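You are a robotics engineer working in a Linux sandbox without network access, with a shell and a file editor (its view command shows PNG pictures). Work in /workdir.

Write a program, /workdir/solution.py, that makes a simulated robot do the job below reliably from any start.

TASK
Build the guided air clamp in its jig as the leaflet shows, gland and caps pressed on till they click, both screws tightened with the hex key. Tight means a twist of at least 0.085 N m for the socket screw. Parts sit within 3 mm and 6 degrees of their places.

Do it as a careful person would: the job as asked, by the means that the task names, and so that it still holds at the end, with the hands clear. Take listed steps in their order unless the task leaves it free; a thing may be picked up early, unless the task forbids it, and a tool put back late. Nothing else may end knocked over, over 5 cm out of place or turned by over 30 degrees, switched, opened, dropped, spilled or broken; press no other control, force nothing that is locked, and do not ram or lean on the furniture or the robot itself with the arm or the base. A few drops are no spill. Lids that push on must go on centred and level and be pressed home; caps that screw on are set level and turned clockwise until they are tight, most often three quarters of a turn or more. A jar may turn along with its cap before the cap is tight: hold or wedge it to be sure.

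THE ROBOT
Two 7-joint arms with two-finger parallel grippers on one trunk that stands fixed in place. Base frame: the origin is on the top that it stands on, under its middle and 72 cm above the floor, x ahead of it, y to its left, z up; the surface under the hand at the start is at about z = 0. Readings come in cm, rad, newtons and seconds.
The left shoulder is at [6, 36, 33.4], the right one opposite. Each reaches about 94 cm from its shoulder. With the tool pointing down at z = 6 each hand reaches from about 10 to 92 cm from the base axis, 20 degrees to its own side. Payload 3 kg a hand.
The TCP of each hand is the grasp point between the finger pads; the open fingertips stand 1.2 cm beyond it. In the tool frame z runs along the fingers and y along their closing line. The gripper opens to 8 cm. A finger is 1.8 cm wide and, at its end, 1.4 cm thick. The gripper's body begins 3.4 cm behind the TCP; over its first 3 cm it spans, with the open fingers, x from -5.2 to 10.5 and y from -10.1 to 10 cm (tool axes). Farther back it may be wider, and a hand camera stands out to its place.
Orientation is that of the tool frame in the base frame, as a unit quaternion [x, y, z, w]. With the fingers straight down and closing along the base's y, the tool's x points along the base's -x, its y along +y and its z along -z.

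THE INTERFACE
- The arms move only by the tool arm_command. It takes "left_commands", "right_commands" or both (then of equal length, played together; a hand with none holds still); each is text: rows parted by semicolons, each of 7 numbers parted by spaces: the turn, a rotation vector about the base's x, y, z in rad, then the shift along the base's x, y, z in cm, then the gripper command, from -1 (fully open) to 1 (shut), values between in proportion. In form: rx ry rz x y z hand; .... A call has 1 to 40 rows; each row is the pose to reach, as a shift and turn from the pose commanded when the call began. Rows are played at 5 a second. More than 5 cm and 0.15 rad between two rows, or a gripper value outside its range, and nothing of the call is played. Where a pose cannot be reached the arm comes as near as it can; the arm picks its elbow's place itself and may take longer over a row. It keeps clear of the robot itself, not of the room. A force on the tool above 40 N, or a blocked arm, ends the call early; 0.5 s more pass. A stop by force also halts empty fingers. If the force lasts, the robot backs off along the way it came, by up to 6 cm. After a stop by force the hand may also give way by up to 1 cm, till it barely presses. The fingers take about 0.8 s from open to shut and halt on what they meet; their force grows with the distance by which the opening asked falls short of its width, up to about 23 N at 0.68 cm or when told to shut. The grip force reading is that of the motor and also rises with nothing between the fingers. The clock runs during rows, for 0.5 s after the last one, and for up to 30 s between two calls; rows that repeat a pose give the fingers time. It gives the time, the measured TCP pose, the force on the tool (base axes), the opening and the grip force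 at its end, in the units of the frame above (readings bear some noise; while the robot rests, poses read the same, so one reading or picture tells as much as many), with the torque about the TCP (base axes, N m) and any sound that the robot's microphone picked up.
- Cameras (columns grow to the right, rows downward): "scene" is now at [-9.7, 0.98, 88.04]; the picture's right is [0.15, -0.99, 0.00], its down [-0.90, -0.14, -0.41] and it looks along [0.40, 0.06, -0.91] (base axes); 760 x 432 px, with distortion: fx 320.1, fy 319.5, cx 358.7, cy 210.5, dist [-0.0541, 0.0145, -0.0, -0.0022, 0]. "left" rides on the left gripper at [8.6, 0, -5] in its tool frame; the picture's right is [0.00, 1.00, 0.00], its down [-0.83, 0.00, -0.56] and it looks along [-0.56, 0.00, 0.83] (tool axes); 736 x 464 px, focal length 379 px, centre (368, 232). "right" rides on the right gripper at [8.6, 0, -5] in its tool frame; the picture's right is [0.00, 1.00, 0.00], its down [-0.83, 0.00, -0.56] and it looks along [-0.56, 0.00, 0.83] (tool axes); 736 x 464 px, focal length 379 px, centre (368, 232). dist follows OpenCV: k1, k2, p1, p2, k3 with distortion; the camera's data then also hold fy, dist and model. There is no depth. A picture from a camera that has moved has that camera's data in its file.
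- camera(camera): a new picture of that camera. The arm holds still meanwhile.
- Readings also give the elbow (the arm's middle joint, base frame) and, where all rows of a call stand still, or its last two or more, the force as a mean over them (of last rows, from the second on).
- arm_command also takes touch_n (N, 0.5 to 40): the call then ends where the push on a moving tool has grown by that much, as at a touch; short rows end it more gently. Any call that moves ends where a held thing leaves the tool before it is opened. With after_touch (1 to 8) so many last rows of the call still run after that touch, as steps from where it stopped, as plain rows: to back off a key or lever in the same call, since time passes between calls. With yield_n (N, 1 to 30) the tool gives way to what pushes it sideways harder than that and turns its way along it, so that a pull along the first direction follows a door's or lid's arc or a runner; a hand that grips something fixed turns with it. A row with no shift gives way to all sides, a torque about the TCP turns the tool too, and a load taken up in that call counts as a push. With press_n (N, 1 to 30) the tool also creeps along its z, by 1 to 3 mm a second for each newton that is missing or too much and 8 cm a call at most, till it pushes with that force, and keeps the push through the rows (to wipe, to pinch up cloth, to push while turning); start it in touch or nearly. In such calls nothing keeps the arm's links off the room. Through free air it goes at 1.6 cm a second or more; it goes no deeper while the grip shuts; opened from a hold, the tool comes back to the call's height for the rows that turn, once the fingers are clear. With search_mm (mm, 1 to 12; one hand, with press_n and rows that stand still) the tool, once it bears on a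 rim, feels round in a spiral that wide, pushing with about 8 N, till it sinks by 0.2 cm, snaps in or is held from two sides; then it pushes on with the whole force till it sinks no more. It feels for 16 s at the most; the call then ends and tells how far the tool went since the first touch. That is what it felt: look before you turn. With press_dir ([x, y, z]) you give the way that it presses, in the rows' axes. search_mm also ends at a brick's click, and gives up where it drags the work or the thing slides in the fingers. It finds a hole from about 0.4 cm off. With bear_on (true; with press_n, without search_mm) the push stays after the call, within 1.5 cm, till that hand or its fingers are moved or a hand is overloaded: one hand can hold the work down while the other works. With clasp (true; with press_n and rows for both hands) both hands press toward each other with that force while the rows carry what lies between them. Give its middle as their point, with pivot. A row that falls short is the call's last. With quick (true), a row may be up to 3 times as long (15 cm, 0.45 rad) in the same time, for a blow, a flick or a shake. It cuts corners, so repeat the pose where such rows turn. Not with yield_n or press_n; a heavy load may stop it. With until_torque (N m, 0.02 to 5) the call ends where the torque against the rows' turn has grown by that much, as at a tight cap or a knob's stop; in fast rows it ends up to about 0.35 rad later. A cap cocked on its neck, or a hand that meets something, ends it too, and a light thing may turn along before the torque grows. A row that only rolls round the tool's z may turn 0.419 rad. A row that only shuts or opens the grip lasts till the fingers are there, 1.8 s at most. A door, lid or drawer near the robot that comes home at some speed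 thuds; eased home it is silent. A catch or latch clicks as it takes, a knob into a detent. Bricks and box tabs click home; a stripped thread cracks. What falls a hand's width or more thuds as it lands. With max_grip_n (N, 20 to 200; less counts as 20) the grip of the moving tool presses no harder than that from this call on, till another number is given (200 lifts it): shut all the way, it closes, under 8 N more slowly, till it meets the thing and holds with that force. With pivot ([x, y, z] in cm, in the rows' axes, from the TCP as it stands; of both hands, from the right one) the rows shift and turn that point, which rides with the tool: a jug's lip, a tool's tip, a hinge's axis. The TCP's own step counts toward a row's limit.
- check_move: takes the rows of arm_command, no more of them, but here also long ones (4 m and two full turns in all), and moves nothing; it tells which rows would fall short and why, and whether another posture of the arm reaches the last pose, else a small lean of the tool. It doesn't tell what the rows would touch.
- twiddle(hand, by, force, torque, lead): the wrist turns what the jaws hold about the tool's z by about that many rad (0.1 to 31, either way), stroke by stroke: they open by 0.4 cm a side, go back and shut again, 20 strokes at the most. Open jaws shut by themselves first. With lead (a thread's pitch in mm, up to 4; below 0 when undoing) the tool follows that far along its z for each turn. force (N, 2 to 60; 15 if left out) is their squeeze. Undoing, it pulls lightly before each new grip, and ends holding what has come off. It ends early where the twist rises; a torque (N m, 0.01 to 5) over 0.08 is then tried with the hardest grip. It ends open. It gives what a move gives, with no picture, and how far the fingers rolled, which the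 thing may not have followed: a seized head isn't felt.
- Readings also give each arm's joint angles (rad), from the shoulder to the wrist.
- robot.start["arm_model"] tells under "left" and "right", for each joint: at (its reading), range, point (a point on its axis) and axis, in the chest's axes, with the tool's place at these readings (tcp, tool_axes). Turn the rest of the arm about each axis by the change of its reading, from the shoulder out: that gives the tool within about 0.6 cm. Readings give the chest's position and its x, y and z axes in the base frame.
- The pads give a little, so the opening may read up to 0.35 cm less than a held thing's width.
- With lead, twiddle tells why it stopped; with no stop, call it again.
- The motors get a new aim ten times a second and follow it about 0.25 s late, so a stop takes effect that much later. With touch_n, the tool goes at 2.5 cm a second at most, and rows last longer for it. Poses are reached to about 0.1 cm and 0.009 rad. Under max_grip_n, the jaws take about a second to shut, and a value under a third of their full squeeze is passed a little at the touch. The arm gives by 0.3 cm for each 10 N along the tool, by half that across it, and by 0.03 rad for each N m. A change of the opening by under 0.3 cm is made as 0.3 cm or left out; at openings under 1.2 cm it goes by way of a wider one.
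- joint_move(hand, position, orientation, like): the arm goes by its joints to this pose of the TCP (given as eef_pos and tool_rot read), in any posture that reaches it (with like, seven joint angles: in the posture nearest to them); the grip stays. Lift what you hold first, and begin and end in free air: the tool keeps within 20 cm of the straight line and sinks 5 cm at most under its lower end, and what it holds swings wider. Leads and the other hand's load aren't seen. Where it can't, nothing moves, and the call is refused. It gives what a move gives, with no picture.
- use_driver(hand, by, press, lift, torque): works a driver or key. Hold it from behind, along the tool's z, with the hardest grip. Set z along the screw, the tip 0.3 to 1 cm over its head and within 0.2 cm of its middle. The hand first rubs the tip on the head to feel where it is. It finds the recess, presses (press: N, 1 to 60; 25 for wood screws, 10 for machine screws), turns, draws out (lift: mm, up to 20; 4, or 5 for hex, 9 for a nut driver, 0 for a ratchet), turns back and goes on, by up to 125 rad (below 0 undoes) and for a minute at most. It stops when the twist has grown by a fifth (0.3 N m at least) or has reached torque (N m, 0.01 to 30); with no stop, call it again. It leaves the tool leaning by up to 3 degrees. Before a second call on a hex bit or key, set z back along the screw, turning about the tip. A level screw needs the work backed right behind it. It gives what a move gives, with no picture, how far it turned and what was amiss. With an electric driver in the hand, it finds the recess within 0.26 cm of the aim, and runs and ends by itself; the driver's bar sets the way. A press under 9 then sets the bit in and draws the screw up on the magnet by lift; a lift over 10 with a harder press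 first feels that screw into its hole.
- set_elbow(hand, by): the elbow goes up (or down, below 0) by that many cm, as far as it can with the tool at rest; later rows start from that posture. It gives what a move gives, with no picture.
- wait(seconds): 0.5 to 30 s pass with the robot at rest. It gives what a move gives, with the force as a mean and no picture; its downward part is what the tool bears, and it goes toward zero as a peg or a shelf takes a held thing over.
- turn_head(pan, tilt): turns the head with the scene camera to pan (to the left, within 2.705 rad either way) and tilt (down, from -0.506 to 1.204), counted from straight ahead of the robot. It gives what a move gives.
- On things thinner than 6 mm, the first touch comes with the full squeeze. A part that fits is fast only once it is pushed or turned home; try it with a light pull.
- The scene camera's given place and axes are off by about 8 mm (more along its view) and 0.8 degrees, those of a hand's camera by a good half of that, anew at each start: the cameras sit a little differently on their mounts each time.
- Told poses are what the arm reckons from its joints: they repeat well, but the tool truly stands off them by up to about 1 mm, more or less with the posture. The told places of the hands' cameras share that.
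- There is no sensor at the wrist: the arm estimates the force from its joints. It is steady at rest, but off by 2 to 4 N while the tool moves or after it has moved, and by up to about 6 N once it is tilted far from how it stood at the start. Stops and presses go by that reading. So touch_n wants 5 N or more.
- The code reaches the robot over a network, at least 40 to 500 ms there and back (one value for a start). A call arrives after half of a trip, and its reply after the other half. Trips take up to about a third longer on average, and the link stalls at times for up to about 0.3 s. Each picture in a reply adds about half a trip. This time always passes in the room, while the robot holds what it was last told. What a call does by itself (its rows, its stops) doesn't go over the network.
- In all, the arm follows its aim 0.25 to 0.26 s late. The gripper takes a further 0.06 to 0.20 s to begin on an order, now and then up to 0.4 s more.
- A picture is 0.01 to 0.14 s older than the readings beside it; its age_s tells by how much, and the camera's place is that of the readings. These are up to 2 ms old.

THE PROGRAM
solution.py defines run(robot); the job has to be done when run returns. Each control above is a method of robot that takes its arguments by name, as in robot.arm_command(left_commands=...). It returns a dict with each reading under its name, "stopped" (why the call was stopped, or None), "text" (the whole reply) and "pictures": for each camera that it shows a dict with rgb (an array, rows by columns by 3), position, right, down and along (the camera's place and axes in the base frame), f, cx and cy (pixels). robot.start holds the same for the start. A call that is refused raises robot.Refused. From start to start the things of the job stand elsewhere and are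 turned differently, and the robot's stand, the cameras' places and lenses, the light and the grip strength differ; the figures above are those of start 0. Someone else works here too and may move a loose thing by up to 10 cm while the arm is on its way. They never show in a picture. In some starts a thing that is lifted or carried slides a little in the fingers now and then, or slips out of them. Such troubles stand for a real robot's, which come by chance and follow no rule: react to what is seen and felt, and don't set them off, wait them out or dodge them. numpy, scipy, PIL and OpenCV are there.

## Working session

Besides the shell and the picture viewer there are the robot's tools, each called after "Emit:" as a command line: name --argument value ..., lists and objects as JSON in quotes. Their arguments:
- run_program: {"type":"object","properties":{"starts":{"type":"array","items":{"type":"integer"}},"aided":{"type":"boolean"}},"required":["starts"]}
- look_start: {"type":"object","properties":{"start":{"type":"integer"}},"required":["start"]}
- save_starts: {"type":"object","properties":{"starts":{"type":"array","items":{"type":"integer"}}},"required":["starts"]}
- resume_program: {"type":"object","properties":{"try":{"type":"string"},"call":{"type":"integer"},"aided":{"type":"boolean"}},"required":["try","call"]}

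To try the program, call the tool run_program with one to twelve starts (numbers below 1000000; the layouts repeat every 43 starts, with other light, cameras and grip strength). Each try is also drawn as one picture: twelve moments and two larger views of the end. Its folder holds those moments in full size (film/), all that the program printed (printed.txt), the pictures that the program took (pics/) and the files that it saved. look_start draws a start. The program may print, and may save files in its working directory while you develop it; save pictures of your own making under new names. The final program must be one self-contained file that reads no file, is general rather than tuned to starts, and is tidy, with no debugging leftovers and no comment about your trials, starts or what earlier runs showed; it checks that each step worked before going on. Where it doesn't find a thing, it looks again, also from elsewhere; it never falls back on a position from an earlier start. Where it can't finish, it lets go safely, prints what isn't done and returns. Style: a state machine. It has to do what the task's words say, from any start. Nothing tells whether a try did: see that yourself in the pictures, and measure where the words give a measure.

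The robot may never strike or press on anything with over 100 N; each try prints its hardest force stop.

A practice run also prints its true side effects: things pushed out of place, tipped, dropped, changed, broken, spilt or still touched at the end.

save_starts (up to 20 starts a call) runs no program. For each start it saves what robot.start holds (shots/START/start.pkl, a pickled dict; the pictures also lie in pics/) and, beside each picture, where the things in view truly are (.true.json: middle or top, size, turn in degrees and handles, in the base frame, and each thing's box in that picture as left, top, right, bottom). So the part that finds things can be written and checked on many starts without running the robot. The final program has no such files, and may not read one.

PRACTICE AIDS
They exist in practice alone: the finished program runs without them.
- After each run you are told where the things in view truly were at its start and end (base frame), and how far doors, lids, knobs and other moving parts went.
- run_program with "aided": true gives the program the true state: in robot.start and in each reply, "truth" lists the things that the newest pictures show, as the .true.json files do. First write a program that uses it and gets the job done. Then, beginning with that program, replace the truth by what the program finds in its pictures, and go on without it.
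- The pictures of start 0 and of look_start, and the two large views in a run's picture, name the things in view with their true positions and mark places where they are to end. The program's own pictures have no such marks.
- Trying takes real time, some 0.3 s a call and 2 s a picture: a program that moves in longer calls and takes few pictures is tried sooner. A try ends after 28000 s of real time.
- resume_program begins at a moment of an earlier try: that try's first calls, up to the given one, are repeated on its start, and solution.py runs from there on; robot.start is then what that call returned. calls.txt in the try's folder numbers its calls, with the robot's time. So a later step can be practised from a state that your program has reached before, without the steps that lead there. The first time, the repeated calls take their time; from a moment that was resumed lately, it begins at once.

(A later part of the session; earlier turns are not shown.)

```bash
cd /workdir && cat src/k_job.py
```

```text
# ----------------------------------------------------------------- the job

class Step:
    """A part, the place in the body's frame where it is let go, the length of its way in, how far short of that
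    place it may stop, and how far it falls from there."""

    def __init__(self, kind, seat, lead, slack=0.32, falls=0.0):
        self.kind, self.seat, self.lead, self.slack, self.falls = kind, upright(*seat), lead, slack, falls
        self.clicks = kind in ("gland", "cap")
        self.name = "put the key back" if kind == "key" else "fit the " + kind
        self.tries = 0


class Tightening:
    """A screw to tighten, at its place in the body's frame."""

    def __init__(self, x):
        self.kind, self.name, self.tries = "key", "tighten a screw", 0
        self.head = upright(x, -2, 5.85)


def leaflet_steps():
    return ([Step("body", (0, 0, 0), 1.2), Step("piston", (0, 1.3, 0.8), 5.2),
             Step("ring", (0, 1.3, 5.8), 5.4, falls=3.7), Step("gland", (0, 1.3, 5.1), 6.2, 0.6)]
            + [Step("bush", (x, 1.3, 4.4), 1.6) for x in (3, -3)]
            + [Step("rod", (x, 1.3, 0.8), 6.1) for x in (3, -3)]
            + [Step("plate", (0, 1.3, 9), 2.2)]
            + [Step("cap", (x, 1.3, 10.2), 1.0, 0.6) for x in (0, 3, -3)]
            + [Step("seal", (0, -2, 2.1), 0.9), Step("block", (0, -2, 2.8), 0.4)]
            + [Step("screw", (x, -2, 3.3), 1.3, 0.6, falls=1.25) for x in (3, -3)]
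            + [Tightening(x) for x in (3, -3)] + [Step("key", (0, 0, SOCKET), 4.6, 1.0)])


BODY_IN_JIG = upright(0, -0.3, 0.8)
TIGHT_TIP = 5.25  # the key's tip is below this height on the body once a screw is down
TIGHT_TWIST = 0.25  # N m; well over what is asked, as the reading is noisy
STROKE = 5 * np.pi / 3
DABS = sorted(((0.1 * i, 0.17 * j) for i in range(-6, 7) for j in range(-2, 3) if (i + j) % 2 == 0),
              key=lambda dab: np.hypot(dab[0], 1.8 * dab[1]))
MAX_TRIES = 14


class Job:
    """The state machine: each state does its piece of work and returns the next state.

    survey -> choose -> plan_move -> approach -> grasp -> lift -> carry, and from there
        insert -> (click ->) release -> check_seat -> choose    to fit a part,
        aim_key -> stroke -> next_with_key                      to tighten a screw,
        set_down -> choose                                      to take a new grip or to make room.
    A slip leads to note_drop, a failed grasp to note_miss and any other trouble straight to back_off, which goes on
    by search or put_back.
    The machine ends in finish or, when a step has been tried too often, in give_up."""

    def __init__(self, robot):
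        self.robot, self.room = robot, Room(robot)
        self.steps = leaflet_steps()
        self.lost = []  # kinds to look for, each with its last known place
        self.plan = None
        self.misses = 0
        self.home = False  # whether the part in hand has been felt to go all the way in

    @property
    def step(self):
        return self.steps[0]

    @property
    def arm(self):
        return self.room.active

    @property
    def wanted(self):
        return [thing for thing in self.room.all(self.step.kind) if not thing.fitted]

    @property
    def base(self):
        """The thing that the step's part goes into, and the frame of its seat."""
        if self.step.kind == "key" and isinstance(self.step, Step):
            holder = self.room.all("key holder")[0]
            return holder, holder.pose
        jig = self.room.all("jig")[0]
        return jig if self.step.kind == "body" else self.room.all("body")[0], jig.pose @ BODY_IN_JIG

    @property
    def key_crosswise(self):
        return self.arm.held.kind == "key" and self.arm.in_hand[2, 2] > -0.85

    def run(self, state):
        while state:
            try:
                state = state()
            except Dropped:
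                state = self.note_drop
            except (Trouble, self.robot.Refused, ValueError, IndexError) as trouble:
                print("Trouble: %s." % trouble)
                self.step.tries += 1
                if state == self.give_up:
                    return
                state = self.back_off if self.step.tries < MAX_TRIES else self.give_up

    # Taking stock

    def survey(self):
        room = self.room
        room.things[3:], self.lost = [], []
        for arm in room.arms:
            arm.move(raised(arm.pose, max(0, 38 - arm.pose[2, 3])))
        for height in (42, 50):
            views = room.overview(height)
            room.table = table_outline(views)
            leaflet = room.add("leaflet", find_leaflet(views, room.things, room.table)[1])
            matches = room.finder("jig", views).search()
            if matches and matches[0][0] > 0.5:
                break
            room.things.remove(leaflet)
        else:
            return self.give_up
        pose = matches[0][1]
        facing = wrap(yaw_of(pose) + np.pi / 2, np.pi) - np.pi / 2  # the jig's front is toward the robot
        jig = room.add("jig", upright(*pose[:2, 3], 0, facing))
        for arm in room.arms[::-1]:
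            close = room.views_of_jig(arm, jig)
            arm.mount, pose, share = calibrate(close, jig.pose)
            jig.pose = pose if share > 0.6 else jig.pose
            views += close
            for view in views:
                if view.side == arm.side:
                    view.pose = view.told @ arm.mount
        leaflet.pose = room.finder("leaflet", views[:8], leaflet).climb(leaflet.pose, 0.5, (0, 1, 5))[1]
        for kind in room.take_stock(views):
            if not room.seek(kind, jig.middle, views, 12):
                self.lost.append((kind, jig.middle))
        for rack in room.all("rod rack"):
            for x in (-3, 3):
                room.add("rod", rack.pose @ upright(x, 0, SOCKET))
        return self.choose

    def lose(self, things):
        for thing in things:
            self.room.things.remove(thing)
            self.lost.append((thing.kind, thing.middle))
        return self.search

    def search(self):
        """Looks for what has been moved or has fallen."""
        self.lost = [(kind, near) for kind, near in self.lost if not self.room.seek(kind, near)]
        return self.choose

    def note_drop(self):
        arm, plan = self.arm, self.plan
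        thing, arm.held = arm.held, None
        print("The %s slipped out of the fingers." % thing.kind)
        thing.pose = upright(*arm.load[:2, 3])
        if plan.seated and isinstance(self.step, Step) and apart(arm.load[:3, 3], plan.place.part[:3, 3]) < 2:
            self.let_go(-self.base[1][:3, 1])
            return self.check_seat
        self.lose([thing])
        return self.back_off

    def note_miss(self):
        """A part that the fingers have missed is looked for anew and, from the second time on, taken another way."""
        if self.step.tries > 1:
            self.arm.shunned.append(self.plan.pick.tool)
        self.lose([self.plan.thing])
        return self.back_off

    def back_off(self):
        """Takes the hand up out of the way."""
        arm = self.arm
        if not arm.held and arm.width < 1:
            arm.grip(min(8, arm.opening + 0.8))
        height = HOVER - arm.load[2, 3] if arm.held else 22 - arm.pose[2, 3]
        if height > 1:
            arm.rise(height)
        return self.put_back if arm.held else self.search if self.plan else self.survey

    # Fetching a part

    def choose(self):
        if not self.steps:
            return self.finish
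        self.step.tries += 1
        if not self.wanted or self.step.tries > MAX_TRIES:
            return self.give_up
        if isinstance(self.step, Tightening) and not self.wanted[0].standing:
            self.steps.insert(0, leaflet_steps()[-1])
        return self.plan_move

    def plan_move(self):
        step = self.step
        seat = self.base[1] @ (raised(step.head, 0.6) if isinstance(step, Tightening) else step.seat)
        planner = Planner(self.room)
        early = step.kind in ("body", "piston", "gland", "plate") and step.tries < 4
        plan = early and planner.clearing(Thing("clamp", self.base[1])) or planner.toward(self.wanted, seat)
        if not plan:
            return self.doubt
        self.plan = plan
        return self.approach

    def doubt(self):
        """No way leads to the part as it is thought to lie: it may be elsewhere, or lie otherwise."""
        thing = self.wanted[0]
        self.step.tries += 3
        if self.room.seek(thing.kind, thing.middle, looks=12):
            self.room.things.remove(thing)
            return self.choose
        return self.lose([thing])

    def approach(self):
        """Goes over the part; a cramped place for it is first tried with the empty hand."""
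        room, arm, thing = self.room, self.plan.arm, self.plan.thing
        arm.width = self.plan.grip.opening
        for stance in [self.plan.place] * bool(self.plan.place.cramped) + [self.plan.pick]:
            if not room.travel(arm, stance.hover, stance.above) or not arm.reaches(stance.tool):
                arm.shunned.append(stance.tool)
                return self.plan_move
        near = [other for other in room.things if other.kind in SITES and not other.fitted
                and np.linalg.norm(other.middle - thing.middle) < 18]
        moved = room.gone(arm.look(), near)
        return self.lose(moved) if moved else self.grasp if arm.width else self.drag

    def drag(self):
        """Draws a part that the fingers cannot get round into the open."""
        arm, plan = self.arm, self.plan
        way = (plan.place.tool - plan.pick.tool)[:3, 3]
        if arm.move(raised(plan.pick.tool, 1), touch_n=8):
            arm.feel(raised(plan.pick.tool, -0.6), 5)
            arm.play([shifted(arm.pose, way * k / 20 - UP * 0.2) for k in range(21)], touch_n=20)
        self.room.dead_ends.append(plan.thing.middle)
        self.lose([plan.thing])
        return self.back_off

    def sight(self, thing):
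        """Fits the thing in a new picture; tells whether it is there. Only so near do a cap's two ends differ."""
        view = self.room.screen(self.arm.look(), thing)
        pose, share = fit_edges([view], thing.kind, thing.pose)
        for start in [thing.pose, thing.end_for_end][:1 + (thing.kind == "cap")] * bool(share < 0.7):
            far = fit_edges([view], thing.kind, start, (24, 16, 12, 8, 6, 4, 3, 2, 1.5), 0.6)
            pose, share = far if far[1] > max(0.5, share + 0.1) else (pose, share)
        if share > 0.27:
            thing.pose = pose
        return share > 0.27

    def grasp(self):
        arm, grip, thing = self.arm, self.plan.grip, self.plan.thing
        thing.pose = self.plan.pick.part
        tips = carried(self.plan.pick.tool[None], grip.fingers)[0, :, 2].min()
        top = apply(thing.pose, np.vstack(thing.shape.corners))[:, 2].max()
        if not arm.move(raised(self.plan.pick.tool, max(2.0, top - tips + 1)), touch_n=14) or not self.sight(thing):
            return self.note_miss
        if thing.pose[:3, 2] @ self.plan.pick.part[:3, 2] < 0:
            return self.back_off  # it lies end for end, which takes a new plan
        if grip.width > 7:
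            self.straddle(thing, grip)
        else:
            tool = thing.pose @ grip.tool
            arm.move(raised(tool, 0.8), touch_n=8) and arm.feel(tool, 8, 0.2)
            if np.linalg.norm(arm.pose[:3, 3] - tool[:3, 3]) > 0.3:
                arm.shunned.append(tool)
                return self.note_miss
        arm.grip(0)
        if not grip.width - 0.4 < arm.opening < (grip.opening - 0.1 if grip.spare else grip.width + 0.2):
            return self.note_miss
        arm.held, arm.in_hand = thing, inverse(arm.pose) @ thing.pose
        arm.in_hand[1, 3] = inverse(grip.tool)[1, 3]
        self.misses, self.home = 0, False
        return self.lift

    def straddle(self, thing, grip):
        """Gets the open fingers round a part as long as they are wide: one tip goes down first and nudges it along,
        then the other is pushed past its far end."""
        arm = self.arm

        def leaning(slide, height, angle=0.035):
            tip = np.array([4 * side, 0, 0.08])
            rotation = turn([0, angle * side, 0])
            return thing.pose @ frame(tip - rotation @ tip + (slide * side, 0, height), rotation) @ grip.tool

        for side in (1, -1) * 2:
            arm.move(leaning(0.25, 0.9))
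            arm.play([leaning(0.25, 0.65)] + [leaning(0.25 - 0.1 * k, 0.42) for k in (0, 0, 1, 2, 3)]
                     + [leaning(-0.05 - 0.03 * k, 0.42 - 0.05 * k) for k in range(1, 9)], touch_n=25)
            for force in (0, 16, 32):
                if force:
                    arm.feel(raised(arm.pose, -2), force, 0.1)
                if arm.pose[2, 3] < leaning(0, 0.17)[2, 3]:
                    arm.move(leaning(-0.29, 0, 0))
                    thing.pose = thing.pose @ frame((-0.29 * side, 0, 0))
                    return
            arm.move(leaning(0, 2.5, 0))
            if not self.sight(thing):
                break
        self.lose([thing])
        raise Trouble("the fingers do not go round the %s" % thing.kind)

    def lift(self):
        arm = self.arm
        if not arm.rise(self.plan.pick.hover[2, 3] - arm.pose[2, 3]):
            raise Trouble("the %s does not come free" % arm.held.kind)
        return self.carry

    def carry(self):
        arm, place = self.arm, self.plan.place
        if not self.room.travel(arm, place.hover, place.above) or not arm.reaches(place.tool):
            arm.shunned.append(place.tool)
            raise Trouble("the %s arm does not get there with the %s" % (arm.side, arm.held.kind))
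        if not self.plan.seated:
            return self.set_down
        return self.aim_key if isinstance(self.step, Tightening) else self.insert

    # Putting a part down

    def put_back(self):
        """Takes the held part back to where it came from."""
        self.plan = Plan(self.arm.held, self.plan.pick, self.plan.pick, False)
        return self.carry

    def lower(self, part, lead, beyond=0.35):
        """Feels the held part down to a pose by a way in of that length; returns how high above it the part stays."""
        arm, deep = self.arm, lead > 1.8
        goal = arm.holding_at(part)
        if arm.move(raised(goal, lead + 0.3)) and (not deep or arm.feel(raised(goal, lead - 1.2))):
            arm.feel(raised(goal, -beyond), 6 + 2 * deep, 0.1 + 0.1 * deep)
        return arm.load[2, 3] - part[2, 3]

    def work_in(self, part, lead, slack):
        """Lowers the held part into a hole, feeling round for it where it catches; tells whether it went in."""
        arm = self.arm
        if arm.held.kind in ("screw", "rod", "key"):
            return self.dab_in(part, lead) and arm.load[2, 3] - part[2, 3] < slack
        self.lower(part, lead)
        for _ in range(2):
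            if arm.load[2, 3] - part[2, 3] > slack:
                arm.press(10, search_mm=3)
        return arm.load[2, 3] - part[2, 3] < slack
< truncated lines 337-363 >
...t(thing)
        arm.rise(self.plan.place.hover[2, 3] - arm.pose[2, 3])
        return self.choose if there else self.lose([thing])

    def let_go(self, away, topple=False):
        """Opens and goes up, slantwise to lay a part over."""
        arm = self.arm
        arm.held = None
        arm.grip(self.plan.grip.opening)
        if self.plan.grip.width > 7:
            self.slide_off(unit(away))
        elif topple:
            arm.feel(shifted(arm.pose, arm.pose[:3, 1] * 4 + UP * 3), 10, 0.2)
        else:
            arm.rise(3)

    def slide_off(self, away):
        """Draws fingers that open no wider than the part off its ends; a turn frees a part that is wedged askew."""
        arm, start = self.arm, self.arm.pose
        skew = wrap(yaw_of(arm.load) - np.arctan2(start[1, 1], start[0, 1]), np.pi)
        for twist in np.array([0, 0.11, -0.11]) * np.copysign(1, skew):
            turned = nudge(start, np.r_[0, 0, 0, UP * twist], arm.in_hand[:3, 3])
            if twist:
                arm.move(turned, touch_n=25)
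            if arm.feel(shifted(turned, away * 2.6), 15, 0.15):
                break
        arm.move(shifted(arm.pose, away * 1.4 + UP * 2))

    # Fitting a part

    def inspect(self, view):
        """Measures how the part sits in the fingers, where it may have slid or turned."""
        def changed(change):
            return frame(change[:3], turn(change[3:])) @ start

        def scene(change):
            return [(view, arm.held.shape, view.tool @ changed(change), view.pose)]

        arm = self.arm
        if self.key_crosswise:
            return  # only its handle shows
        arm.held.pose = arm.load
        self.room.screen(view, arm.held)
        down = view.tool[2, :3] * (-1, 0, -1)
        fits, expected = [], 0
        swivel = 0.008 if arm.held.kind == "rod" else 0.05  # the streaks on chrome feign a lean
        skew = 0.03 if arm.held.kind == "seal" else 0.005
        for slide, pitch in ((0, 0), (0.3, 0), (0, 0.1), (0, -0.1), (0.65, 0), (0.3, 0.2), (0.3, -0.2)):
            start = frame(down * slide, turn([0, pitch, 0])) @ arm.in_hand
            values, share, count = align(scene, [0.15, 0.03, 0.15, skew, swivel, skew], (8, 6, 4, 3, 2, 1.5, 1.5))
            expected = expected or max(count, 30)
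            fits.append((share * min(1, count / expected) - 0.13 * bool(fits), changed(values)))
            if share > 0.8:
                break
        share, pose = max(fits, key=lambda fit: fit[0])
        if share > 0.4:
            arm.in_hand = pose

    def measure_work(self, view):
        """The small move that takes the work from where it is thought to be to where the view shows it."""
        arm, (base, _) = self.arm, self.base
        fitted = [thing for thing in self.room.others(base) if thing.fitted and base.kind == "body"]
        shape, middle, fits = base.shape, UP * base.shape.height, []
        for thing in fitted:
            shape = shape.joined(thing.shape, apply(inverse(base.pose), thing.pose[:3, 3]))
        if arm.held:
            arm.held.pose = arm.load
        self.room.screen(view, base, *fitted)
        for reaches in ((6, 4, 3, 2, 1.5, 1.5), (16, 12, 8, 6, 4, 3, 2, 1.5)):
            fits.append(align(lambda change: [(view, shape, nudge(base.pose, change, middle), view.pose)],
                              [0.15, 0.15, 0.08, 0.003, 0.003, 0.015], reaches))
            if fits[-1][1] > 0.65:
                break
        values, share, count = max(fits, key=lambda fit: fit[1])
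        return nudge(base.pose, values * (share > 0.4 and count > 60), middle) @ inverse(base.pose)

    def insert(self):
        arm, step, part = self.arm, self.step, self.plan.place.part
        beside_tower = step.kind in ("seal", "block")
        over = shifted(part, UP * 2.5 - 4 * self.base[1][:3, 1]) if beside_tower else raised(part, step.lead + 1.1)
        if not arm.move(arm.holding_at(over)):
            raise Trouble("something is in the way of the %s" % step.kind)
        view = arm.look()
        self.inspect(view)
        part = self.measure_work(view) @ part
        if step.kind in ROUNDS:
            part = spun(part, yaw_of(inverse(part) @ arm.load))
        if beside_tower:
            arm.move(arm.holding_at(raised(part, 2.5)))
        if self.key_crosswise:
            self.straighten_key(part)
        arm.sounds.clear()
        if self.work_in(part, step.lead, step.slack):
            return self.click if step.clicks else self.release
        self.misses += 1
        arm.rise(part[2, 3] + step.lead + 2.5 - arm.load[2, 3])
        if self.misses >= 3:
            raise Trouble("the %s does not go in" % step.kind)
        return self.insert

    def straighten_key(self, part):
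        """A key held by its handle's ends swivels unseen. So a side of the holder pushes its tip farther over than
        that, which tells how the key then sits."""
        def swivelled(angle):
            return arm.in_hand @ nudge(np.eye(4), np.r_[0, 0, 0, angle, 0, 0], UP * 13.1)

        arm, (holder, _) = self.arm, self.base
        across = holder.pose[:3, 1] * np.sign(holder.pose[:3, 1] @ part[:3, 1])
        things, ways = [thing for thing in self.room.others(arm.held) if thing.kind not in ROBOT], []
        for side, (lean, start) in itertools.product((1, -1), ((0.15, 6.1), (0, 4.3), (-0.15, 2.5))):
            spots = [(lean, start, 5.6), (lean, start, 3.6)]
            spots += [(0.15, offset, height) for offset, height in ((1.86, 3.8), (2.6, 3.8), (2.6, 5.6), (0, 0))]
            tools = np.array([shifted(part, across * side * offset + UP * height) @ inverse(swivelled(side * angle))
                              for angle, offset, height in spots])
            joints, margins = arm.chain.solve(tools, arm.joints, 12)
            gaps = clearance(np.concatenate([carried(tools, HAND), link_balls(arm.chain, joints)], 1), things, 2)
            ways.append((min(gaps.min(), 5 * margins.min()), side, tools))
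        for space, side, tools in sorted(ways, key=lambda way: -way[0]):
            if space > 0 and all(map(arm.reaches, tools[[1, 2, -1]])):
                for tool in tools[:-1]:
                    arm.move(tool, touch_n=15)
                arm.in_hand = swivelled(side * 0.15)
                arm.move(arm.holding_at(raised(part, 5.6)))
                return

    def click(self):
        for force in (28, 30):
            self.arm.press(force)
            if "snap" in "".join(self.arm.sounds):
                return self.release
        return self.press_with_fingertips

    def press_with_fingertips(self):
        """Lets the part go and presses on its top: on a cap's middle, or on both sides of the piston rod."""
        arm, step, thing = self.arm, self.step, self.arm.held
        part = arm.load
        self.let_go(UP)
        arm.grip(1.3 if step.kind == "gland" else 0)
        tips = carried(arm.pose[None], self.plan.grip.fingers)[0]
        tips = tips[tips[:, 2] < tips[:, 2].min() + 0.1, :3].mean(0)
        arm.move(shifted(arm.pose, apply(part, UP * thing.shape.height) + UP * 0.5 - tips))
        arm.press(30, 15)
        arm.rise(3)
        self.home = "snap" in "".join(arm.sounds)
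        return self.check_seat

    def release(self):
        arm, thing = self.arm, self.arm.held
        self.let_go(-self.base[1][:3, 1])
        if self.plan.grip.width > 7:
            arm.grip(7)
            if arm.opening > 7.5:
                arm.grip(0)
                arm.held = thing
                self.misses += 1
                if self.misses > 4:
                    raise Trouble("the %s sticks between the fingers" % thing.kind)
                return self.insert
        self.home = True
        return self.check_seat

    def seen_in_seat(self, view, thing):
        """How high over its seat the view shows the part; None if it does not show it there."""
        if view is None:
            return None
        seat = self.measure_work(view) @ thing.pose
        if thing.kind == "ring":
            # It lies in the bore's shade, where only its redness tells it from the metal round it.
            inner, outer = (view.redness(apply(seat, circle(0, 0, diameter, 3.9)[0])) for diameter in (2.0, 3.3))
            return 0.0 if inner > outer + 0.17 else None
        if thing.kind == "seal" and colour_share(view, GREEN, "seal", seat) < 0.2:
            return None  # the bare ledge has the seal's outline
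        self.room.screen(view, thing)
        fits = []
        for height in (0, 0.5):
            start = raised(seat, height)
            values, share, count = align(lambda change: [(view, thing.shape, shifted(start, change), view.pose)],
                                         [0.08, 0.08, 0.15], (6, 4, 3, 2, 1.5))
            fits.append((share * (count > 25) - 0.2 * height, height + values[2]))
        share, height = max(fits)
        return height if share > 0.5 else None

    def check_seat(self):
        """Looks whether the part is in its seat, if need be a second time from above."""
        room, arm, step, thing = self.room, self.arm, self.step, self.plan.thing
        thing.pose = raised(self.plan.place.part, -step.falls)
        height = None if step.kind == "ring" else self.seen_in_seat(arm.look(), thing)
        arm.rise(self.plan.place.hover[2, 3] - arm.pose[2, 3])
        if height is None:
            aside = -self.base[1][:2, 1] * 6 * (step.kind != "ring")
            height = self.seen_in_seat(room.look_at(thing.middle, aside, 29), thing)
        if height is None:
            if not self.home:
                return self.lose([thing])
            room.things.remove(thing)
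            if room.seek(thing.kind, thing.middle, looks=3):
                return self.choose
            room.things.append(thing)
        elif not self.home and (height > 0.3 or step.clicks):
            thing.pose = raised(thing.pose, height)
            return self.choose
        thing.fitted = step.kind != "key"
        self.steps.pop(0)
        return self.choose

    # Tightening

    def aim_key(self):
        """Measures key and work from in front of the tower, then brings the key's tip over the screw's head."""
        arm, (_, body) = self.arm, self.base
        arm.move(arm.holding_at(upright(*apply(body @ self.step.head, (0, -7, 1.6)), yaw_of(arm.load))))
        facing = yaw_of(body) - np.pi / 2 - yaw_of(arm.pose)
        middle = arm.free_turn - STROKE / 2
        self.roll(middle + np.clip(wrap(facing - middle), -STROKE / 2, STROKE / 2))
        view = arm.look()
        self.inspect(view)
        # The camera hardly sees a lean of the key toward it, so after each miss the tip is sought elsewhere.
        arm.in_hand[0, 3] += (0, 0.2, -0.2, 0.4, -0.4)[self.misses % 5]
        body = self.measure_work(view) @ body
        self.floor, self.head, self.depths = body[2, 3], (body @ self.step.head)[:3, 3], []
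        for height in (1.6, 0.6):
            arm.move(arm.holding_at(upright(*(self.head + UP * height), yaw_of(arm.load))))
        return self.stroke

    def roll(self, angle, pace=0.4, **options):
        """Turns the key about the upright line through its tip."""
        arm = self.arm
        for step in (pace, 0.145):
            shares = np.linspace(0, 1, int(np.ceil(abs(angle) / step)) + 1)[1:]
            poses = [nudge(arm.pose, np.r_[0, 0, 0, UP * angle * share], arm.in_hand[:3, 3]) for share in shares]
            try:
                return arm.play(poses + poses[-1:] * (not options), **options) if poses else True
            except self.robot.Refused:
                continue
        raise Trouble("the wrist does not turn")

    def draw_out(self):
        """Eases the key within the socket's play and lifts it out; returns what the twist reads without a load."""
        arm = self.arm
        for ease in (0.14, -0.07, 0.14, -0.21):
            self.roll(ease, 0.07)
            eased = arm.twist
            if arm.feel(raised(arm.pose, self.head[2] + 0.55 - arm.load[2, 3]), 8, 0.25) \
                    or arm.load[2, 3] > self.head[2] + 0.3:
                return (eased + arm.twist) / 2
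        raise Trouble("the key sticks in the screw")

    def wind_up(self):
        """Turns on in small steps till the twist has clearly risen; returns the twist."""
        twists = [self.arm.twist]
        while len(twists) < 9 and twists[-1] - min(twists) < TIGHT_TWIST + 0.1:
            self.roll(-0.03)
            twists.append(self.arm.twist)
        return twists[-1]

    def stroke(self):
        """Turns the wrist back, sets the key into the socket and turns it as far as the wrist or the screw goes."""
        arm = self.arm
        self.roll(arm.free_turn)
        yaw = yaw_of(arm.load)
        arm.move(arm.holding_at(upright(*self.head[:2], arm.load[2, 3], yaw)))
        arm.feel(arm.holding_at(upright(*self.head[:2], self.head[2] - 1.4, yaw)), 5, 0.2)
        free = self.roll(-STROKE, 0.22, press_n=6, until_torque=0.4)
        self.depths.append(arm.load[2, 3] - self.floor)
        loaded = self.wind_up() if not free and self.depths[-1] < TIGHT_TIP else -np.inf
        if loaded - self.draw_out() > TIGHT_TWIST:
            screw = min(self.room.all("screw"), key=lambda thing: np.linalg.norm(thing.middle - self.head))
            screw.pose = raised(screw.pose, -0.65)
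            self.steps.pop(0)
            return self.next_with_key
        if len(self.depths) > 3 and min(self.depths[-3:]) > min(self.depths[:-3]) - 0.04 \
                or len(self.depths) > 1 and min(self.depths) > 5.7:
            self.misses += 1
            if self.misses > 5:
                raise Trouble("the key does not drive the screw")
            arm.rise(1.5)
            return self.aim_key
        return self.stroke

    def next_with_key(self):
        arm, pick = self.arm, self.plan.pick
        self.misses = 0
        if isinstance(self.step, Tightening):
            arm.rise(1.5)
            return self.aim_key
        arm.rise(HOVER - arm.load[2, 3])
        part = frame((self.base[1] @ self.step.seat)[:3, 3], pick.part[:3, :3])
        self.plan = Plan(arm.held, pick, Stance(arm, pick.grip, part, pick.above, pick.cost, pick.cramped), True)
        return self.carry

    # Ending

    def finish(self):
        print("The clamp is built, both screws are tight and the key is back in its holder.")

    def give_up(self):
        """Sets down what the hand holds, where it came from if the arm gets there, and lifts the hand."""
        arm = self.arm
        print("Not done: %s." % ", ".join(step.name for step in self.steps))
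        if arm.held:
            pick = self.plan.pick
            arm.rise(max(0, HOVER - arm.load[2, 3]))
            self.room.travel(arm, pick.hover, pick.above)
            arm.feel(raised(arm.pose, -arm.load[2, 3] - 1), 6, 0.6)
            arm.held = None
            arm.grip(min(8, arm.opening + 1))
        arm.rise(max(0, 26 - arm.pose[2, 3]))


def run(robot):
    job = Job(robot)
    job.run(job.survey)
```

View /workdir/runs/071_start371/film.png

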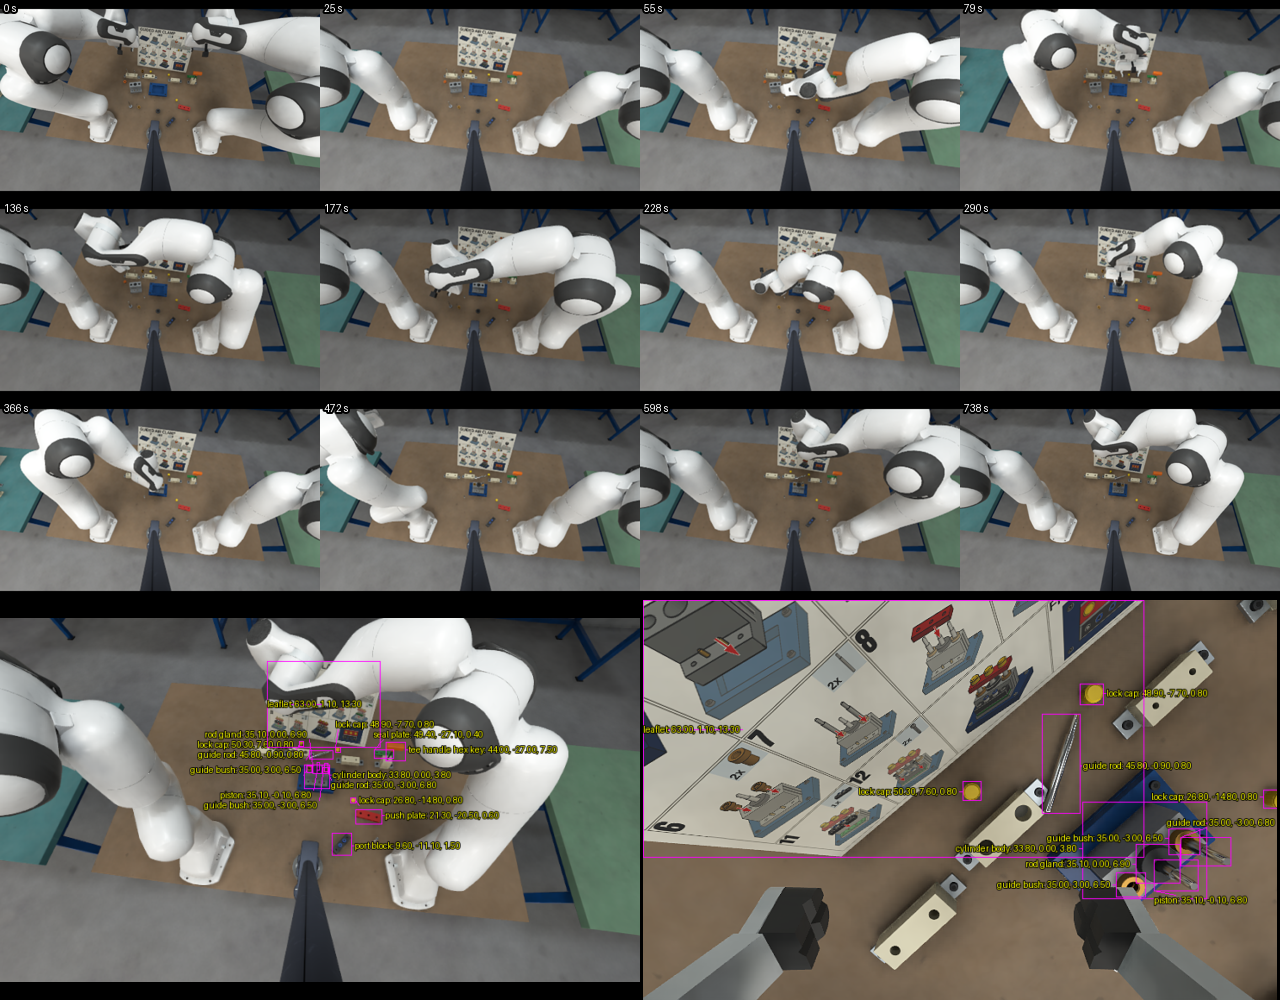

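```bash
cd /workdir && sed -n '215,372p' runs/071_start371/calls.txt | awk '{printf "%s %s %s; ", $1,$2,substr($4,1,3)}'; echo; ls runs/071_start371/pics | grep png | tail -60 | tr '\n' ' '; echo; sed -n '470,690p' runs/071_start305/calls.txt | awk '{printf "%s %s %s; ", $1,$2,substr($4,1,3)}'; echo; ls runs/071_start305/pics | grep png | tail -100 | head -72| tr '\n' ' '; cat mont.py; sed -n '335,366p' src/k_job.py
```

```text
215 431.3 arm; 216 431.4 cam; 217 432.6 arm; 218 435.8 arm; 219 441.4 arm; 220 442.1 arm; 221 443.7 arm; 222 444.9 arm; 223 445.1 cam; 224 447.5 arm; 225 472.5 joi; 226 475.9 joi; 227 479.8 joi; 228 482.9 joi; 229 484.1 joi; 230 484.2 che; 231 484.3 cam; 232 493.6 arm; 233 496.5 arm; 234 500.4 arm; 235 501.8 arm; 236 504.6 arm; 237 506.3 joi; 238 508.3 arm; 239 508.4 cam; 240 510.2 joi; 241 510.4 cam; 242 514.5 joi; 243 514.6 cam; 244 516.8 joi; 245 516.9 cam; 246 536.4 joi; 247 536.5 cam; 248 538.0 joi; 249 538.1 cam; 250 539.8 joi; 251 539.9 cam; 252 541.7 joi; 253 541.8 cam; 254 543.6 joi; 255 543.7 cam; 256 546.5 joi; 257 546.5 cam; 258 548.1 joi; 259 548.2 cam; 260 549.9 joi; 261 550.0 cam; 262 553.6 joi; 263 553.7 cam; 264 555.4 joi; 265 555.5 cam; 266 557.5 joi; 267 557.6 cam; 268 559.2 joi; 269 559.3 cam; 270 562.1 joi; 271 562.2 cam; 272 563.9 joi; 273 564.0 cam; 274 566.6 arm; 275 569.1 joi; 276 570.4 joi; 277 590.0 arm; 278 591.9 joi; 279 593.0 joi; 280 593.1 cam; 281 595.0 arm; 282 598.3 joi; 283 599.4 joi; 284 599.5 cam; 285 601.1 joi; 286 601.2 cam; 287 603.2 joi; 288 603.3 cam; 289 606.0 joi; 290 606.1 cam; 291 607.9 joi; 292 608.0 cam; 293 610.6 joi; 294 610.7 cam; 295 612.6 joi; 296 612.7 cam; 297 614.4 joi; 298 614.5 cam; 299 616.1 joi; 300 616.2 cam; 301 617.9 joi; 302 618.0 cam; 303 620.6 joi; 304 620.7 cam; 305 623.1 joi; 306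 623.2 cam; 307 626.1 joi; 308 626.2 cam; 309 629.2 joi; 310 631.9 joi; 311 634.4 joi; 312 637.8 joi; 313 641.5 joi; 314 644.4 joi; 315 646.2 arm; 316 646.3 cam; 317 647.9 joi; 318 648.0 cam; 319 650.0 joi; 320 650.0 cam; 321 653.5 joi; 322 653.6 cam; 323 655.4 joi; 324 655.5 cam; 325 656.9 joi; 326 657.0 cam; 327 658.9 arm; 328 661.0 joi; 329 662.5 joi; 330 662.6 cam; 331 664.6 arm; 332 667.5 joi; 333 668.6 joi; 334 668.7 cam; 335 670.5 arm; 336 672.0 arm; 337 675.9 joi; 338 679.0 joi; 339 682.0 joi; 340 684.8 joi; 341 688.2 joi; 342 688.3 cam; 343 692.8 joi; 344 692.9 cam; 345 694.6 joi; 346 694.7 cam; 347 696.6 joi; 348 696.7 cam; 349 699.4 arm; 350 701.4 joi; 351 702.7 joi; 352 702.8 cam; 353 704.7 arm; 354 707.1 joi; 355 708.1 joi; 356 708.2 cam; 357 710.3 joi; 358 710.4 cam; 359 712.3 joi; 360 712.4 cam; 361 729.5 joi; 362 729.5 cam; 363 731.6 joi; 364 731.7 cam; 365 733.7 joi; 366 733.8 cam; 367 735.2 joi; 368 735.2 cam; 369 738.0 arm; 
232_left.png 234_left.png 237_left.png 240_left.png 242_left.png 251_left.png 258_left.png 267_right.png 276_right.png 278_right.png 280_right.png 282_right.png 285_right.png 287_right.png 289_right.png 291_right.png 293_right.png 295_right.png 297_right.png 299_right.png 301_right.png 303_right.png 305_right.png 307_right.png 309_right.png 311_right.png 319_right.png 324_right.png 326_right.png 328_right.png 330_right.png 332_right.png 334_right.png 336_right.png 338_right.png 340_right.png 342_right.png 344_right.png 346_right.png 348_right.png 357_left.png 359_left.png 361_left.png 363_left.png 365_left.png 367_left.png 371_left.png 376_left.png 386_right.png 388_right.png 390_right.png 392_right.png 397_right.png 401_right.png 403_right.png 405_right.png 407_right.png 409_right.png 411_right.png 413_right.png 
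470 1049.3 cam; 471 1051.4 joi; 472 1051.7 cam; 473 1054.3 joi; 474 1054.6 cam; 475 1057.4 joi; 476 1057.7 cam; 477 1060.0 joi; 478 1060.2 cam; 479 1062.0 joi; 480 1062.3 cam; 481 1064.4 arm; 482 1066.0 joi; 483 1068.0 joi; 484 1068.2 cam; 485 1071.2 joi; 486 1071.5 cam; 487 1073.8 joi; 488 1074.1 cam; 489 1076.9 arm; 490 1079.1 joi; 491 1080.3 joi; 492 1080.6 cam; 493 1082.6 arm; 494 1084.5 joi; 495 1085.8 joi; 496 1086.1 cam; 497 1088.1 arm; 498 1090.2 joi; 499 1091.6 joi; 500 1091.8 cam; 501 1094.8 joi; 502 1095.1 cam; 503 1097.8 joi; 504 1098.0 cam; 505 1100.3 joi; 506 1100.6 cam; 507 1104.4 joi; 508 1104.7 cam; 509 1107.8 joi; 510 1108.1 cam; 511 1110.6 arm; 512 1115.6 joi; 513 1117.0 joi; 514 1117.3 cam; 515 1119.3 joi; 516 1119.5 cam; 517 1122.1 joi; 518 1122.4 cam; 519 1125.0 joi; 520 1125.3 cam; 521 1130.0 joi; 522 1130.2 cam; 523 1132.0 joi; 524 1132.3 cam; 525 1134.3 joi; 526 1134.5 cam; 527 1136.8 joi; 528 1137.1 cam; 529 1140.4 joi; 530 1140.7 cam; 531 1142.5 joi; 532 1142.7 cam; 533 1145.1 joi; 534 1145.3 cam; 535 1147.8 joi; 536 1148.1 cam; 537 1151.4 joi; 538 1151.6 cam; 539 1153.5 joi; 540 1153.7 cam; 541 1156.4 joi; 542 1156.7 cam; 543 1159.3 joi; 544 1159.6 cam; 545 1163.1 joi; 546 1163.3 cam; 547 1166.3 joi; 548 1166.6 cam; 549 1168.6 joi; 550 1168.8 cam; 551 1171.2 joi; 552 1171.4 cam; 553 1175.2 joi; 554 1175.4 cam; 555 1177.2 joi; 556 1177.4 cam; 557 1179.0 joi; 558 1179.2 cam; 559 1182.3 joi; 560 1182.5 cam; 561 1184.6 joi; 562 1184.9 cam; 563 1187.2 joi; 564 1187.4 cam; 565 1189.6 joi; 566 1189.9 cam; 567 1192.1 arm; 568 1196.0 joi; 569 1197.4 joi; 570 1197.6 cam; 571 1200.2 arm; 572 1204.1 joi; 573 1208.8 joi; 574 1209.0 cam; 575 1212.3 joi; 576 1212.5 cam; 577 1215.6 joi; 578 1215.8 cam; 579 1218.1 joi; 580 1218.3 cam; 581 1220.5 joi; 582 1220.7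 cam; 583 1225.2 joi; 584 1225.4 cam; 585 1228.3 joi; 586 1228.5 cam; 587 1231.1 joi; 588 1231.3 cam; 589 1234.6 joi; 590 1234.9 cam; 591 1240.0 joi; 592 1240.2 cam; 593 1242.7 joi; 594 1243.0 cam; 595 1245.0 joi; 596 1245.2 cam; 597 1247.3 arm; 598 1248.8 joi; 599 1250.1 joi; 600 1250.3 cam; 601 1253.0 joi; 602 1253.3 cam; 603 1259.7 joi; 604 1260.0 cam; 605 1262.1 arm; 606 1265.0 joi; 607 1266.1 joi; 608 1266.4 cam; 609 1267.8 joi; 610 1268.2 cam; 611 1270.6 joi; 612 1270.8 cam; 613 1275.2 joi; 614 1275.4 cam; 615 1277.1 joi; 616 1277.5 cam; 617 1279.4 joi; 618 1279.7 cam; 619 1282.1 joi; 620 1282.3 cam; 621 1284.5 arm; 622 1290.1 joi; 623 1291.4 joi; 624 1291.6 cam; 625 1294.5 joi; 626 1294.7 cam; 627 1297.3 joi; 628 1297.6 cam; 629 1300.4 joi; 630 1300.6 cam; 631 1304.8 joi; 632 1305.1 cam; 633 1307.0 joi; 634 1307.2 cam; 635 1309.1 joi; 636 1309.3 cam; 637 1312.2 joi; 638 1312.4 cam; 639 1314.3 joi; 640 1314.6 cam; 641 1316.8 joi; 642 1317.1 cam; 643 1322.5 joi; 644 1322.7 cam; 645 1324.9 joi; 646 1325.1 cam; 647 1328.7 joi; 648 1328.9 cam; 649 1331.9 joi; 650 1332.1 cam; 651 1334.1 joi; 652 1334.4 cam; 653 1336.7 joi; 654 1336.9 cam; 655 1340.6 joi; 656 1340.8 cam; 657 1342.6 joi; 658 1342.9 cam; 659 1344.8 joi; 660 1345.0 cam; 661 1348.4 joi; 662 1348.6 cam; 663 1350.8 arm; 664 1352.7 joi; 665 1353.9 joi; 666 1354.1 cam; 667 1356.0 joi; 668 1356.2 cam; 669 1359.0 joi; 670 1359.3 cam; 671 1361.1 joi; 672 1361.3 cam; 673 1364.6 joi; 674 1364.9 cam; 675 1367.8 joi; 676 1368.1 cam; 677 1369.7 joi; 678 1370.0 cam; 679 1372.1 joi; 680 1372.3 cam; 681 1375.3 arm; 682 1376.9 arm; 683 1379.2 joi; 684 1383.0 joi; 685 1383.3 cam; 686 1386.0 joi; 687 1386.2 cam; 688 1388.5 joi; 689 1388.7 cam; 690 1394.0 joi; 
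569_right.png 572_right.png 574_right.png 576_right.png 578_right.png 580_right.png 582_right.png 584_right.png 586_right.png 588_right.png 590_right.png 592_right.png 594_right.png 596_right.png 598_right.png 600_right.png 602_right.png 604_right.png 606_right.png 608_right.png 610_right.png 612_right.png 615_right.png 617_right.png 619_right.png 623_right.png 628_right.png 630_right.png 632_right.png 634_right.png 636_right.png 638_right.png 640_right.png 642_right.png 644_right.png 646_right.png 648_right.png 650_right.png 655_right.png 657_right.png 659_right.png 663_right.png 665_right.png 667_right.png 669_right.png 671_right.png 673_right.png 675_right.png 679_right.png 681_right.png 683_right.png 685_right.png 687_right.png 689_right.png 691_right.png 693_right.png 696_right.png 698_right.png 700_right.png 702_right.png 704_right.png 706_right.png 708_right.png 710_right.png 712_right.png 714_right.png 716_right.png 718_right.png 722_right.png 724_right.png 726_right.png 728_right.png import cv2,numpy as np,sys
def mont(ims,cols,out,labels=None):
    h=max(i.shape[0] for i in ims); w=max(i.shape[1] for i in ims)
    rows=(len(ims)+cols-1)//cols
    M=np.zeros((rows*h,cols*w,3),np.uint8)
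    for k,i in enumerate(ims):
        r,c=divmod(k,cols); M[r*h:r*h+i.shape[0],c*w:c*w+i.shape[1]]=i
        if labels: cv2.putText(M,str(labels[k]),(c*w+3,r*h+14),0,0.5,(0,255,255),1)
    cv2.imwrite(out,M)
                arm.press(10, search_mm=3)
        return arm.load[2, 3] - part[2, 3] < slack

    def dab_in(self, part, lead):
        """A slim part swivels in the fingers if its tip is dragged, so its hole is sought by dabbing."""
        arm = self.arm
        across, top = unit(arm.pose[:3, 1] * (1, 1, 0)), lead
        for ahead, side in DABS[:13 + 10 * self.misses]:
            aim = shifted(part, ahead * np.cross(UP, across) + side * across)
            height = self.lower(aim, top, 0)
            if height < lead - 0.35:
                arm.feel(arm.holding_at(aim), 10)
                return True
            top = max(lead, min(height, lead + 0.6))
            arm.rise(top + 0.3 - height)
        return False

    def set_down(self):
        arm, thing, part = self.arm, self.arm.held, self.plan.place.part
        depth = floor_at(part[:3, 3], self.room.others(thing)) - part[2, 3]
        arm.move(arm.holding_at(raised(part, max(0.8, depth) + 1.7)))
        self.inspect(arm.look())
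        if depth > 1.5:
            self.work_in(part, depth, 0.6)
        else:
            self.lower(part, 0.8)
        thing.pose = shifted(arm.load, UP * (part[2, 3] - arm.load[2, 3]))
        self.let_go(-arm.pose[:3, 2] * (1, 1, 0), topple=thing.on_edge)
        there = self.sight(thing)
        arm.rise(self.plan.place.hover[2, 3] - arm.pose[2, 3])
        return self.choose if there else self.lose([thing])
```

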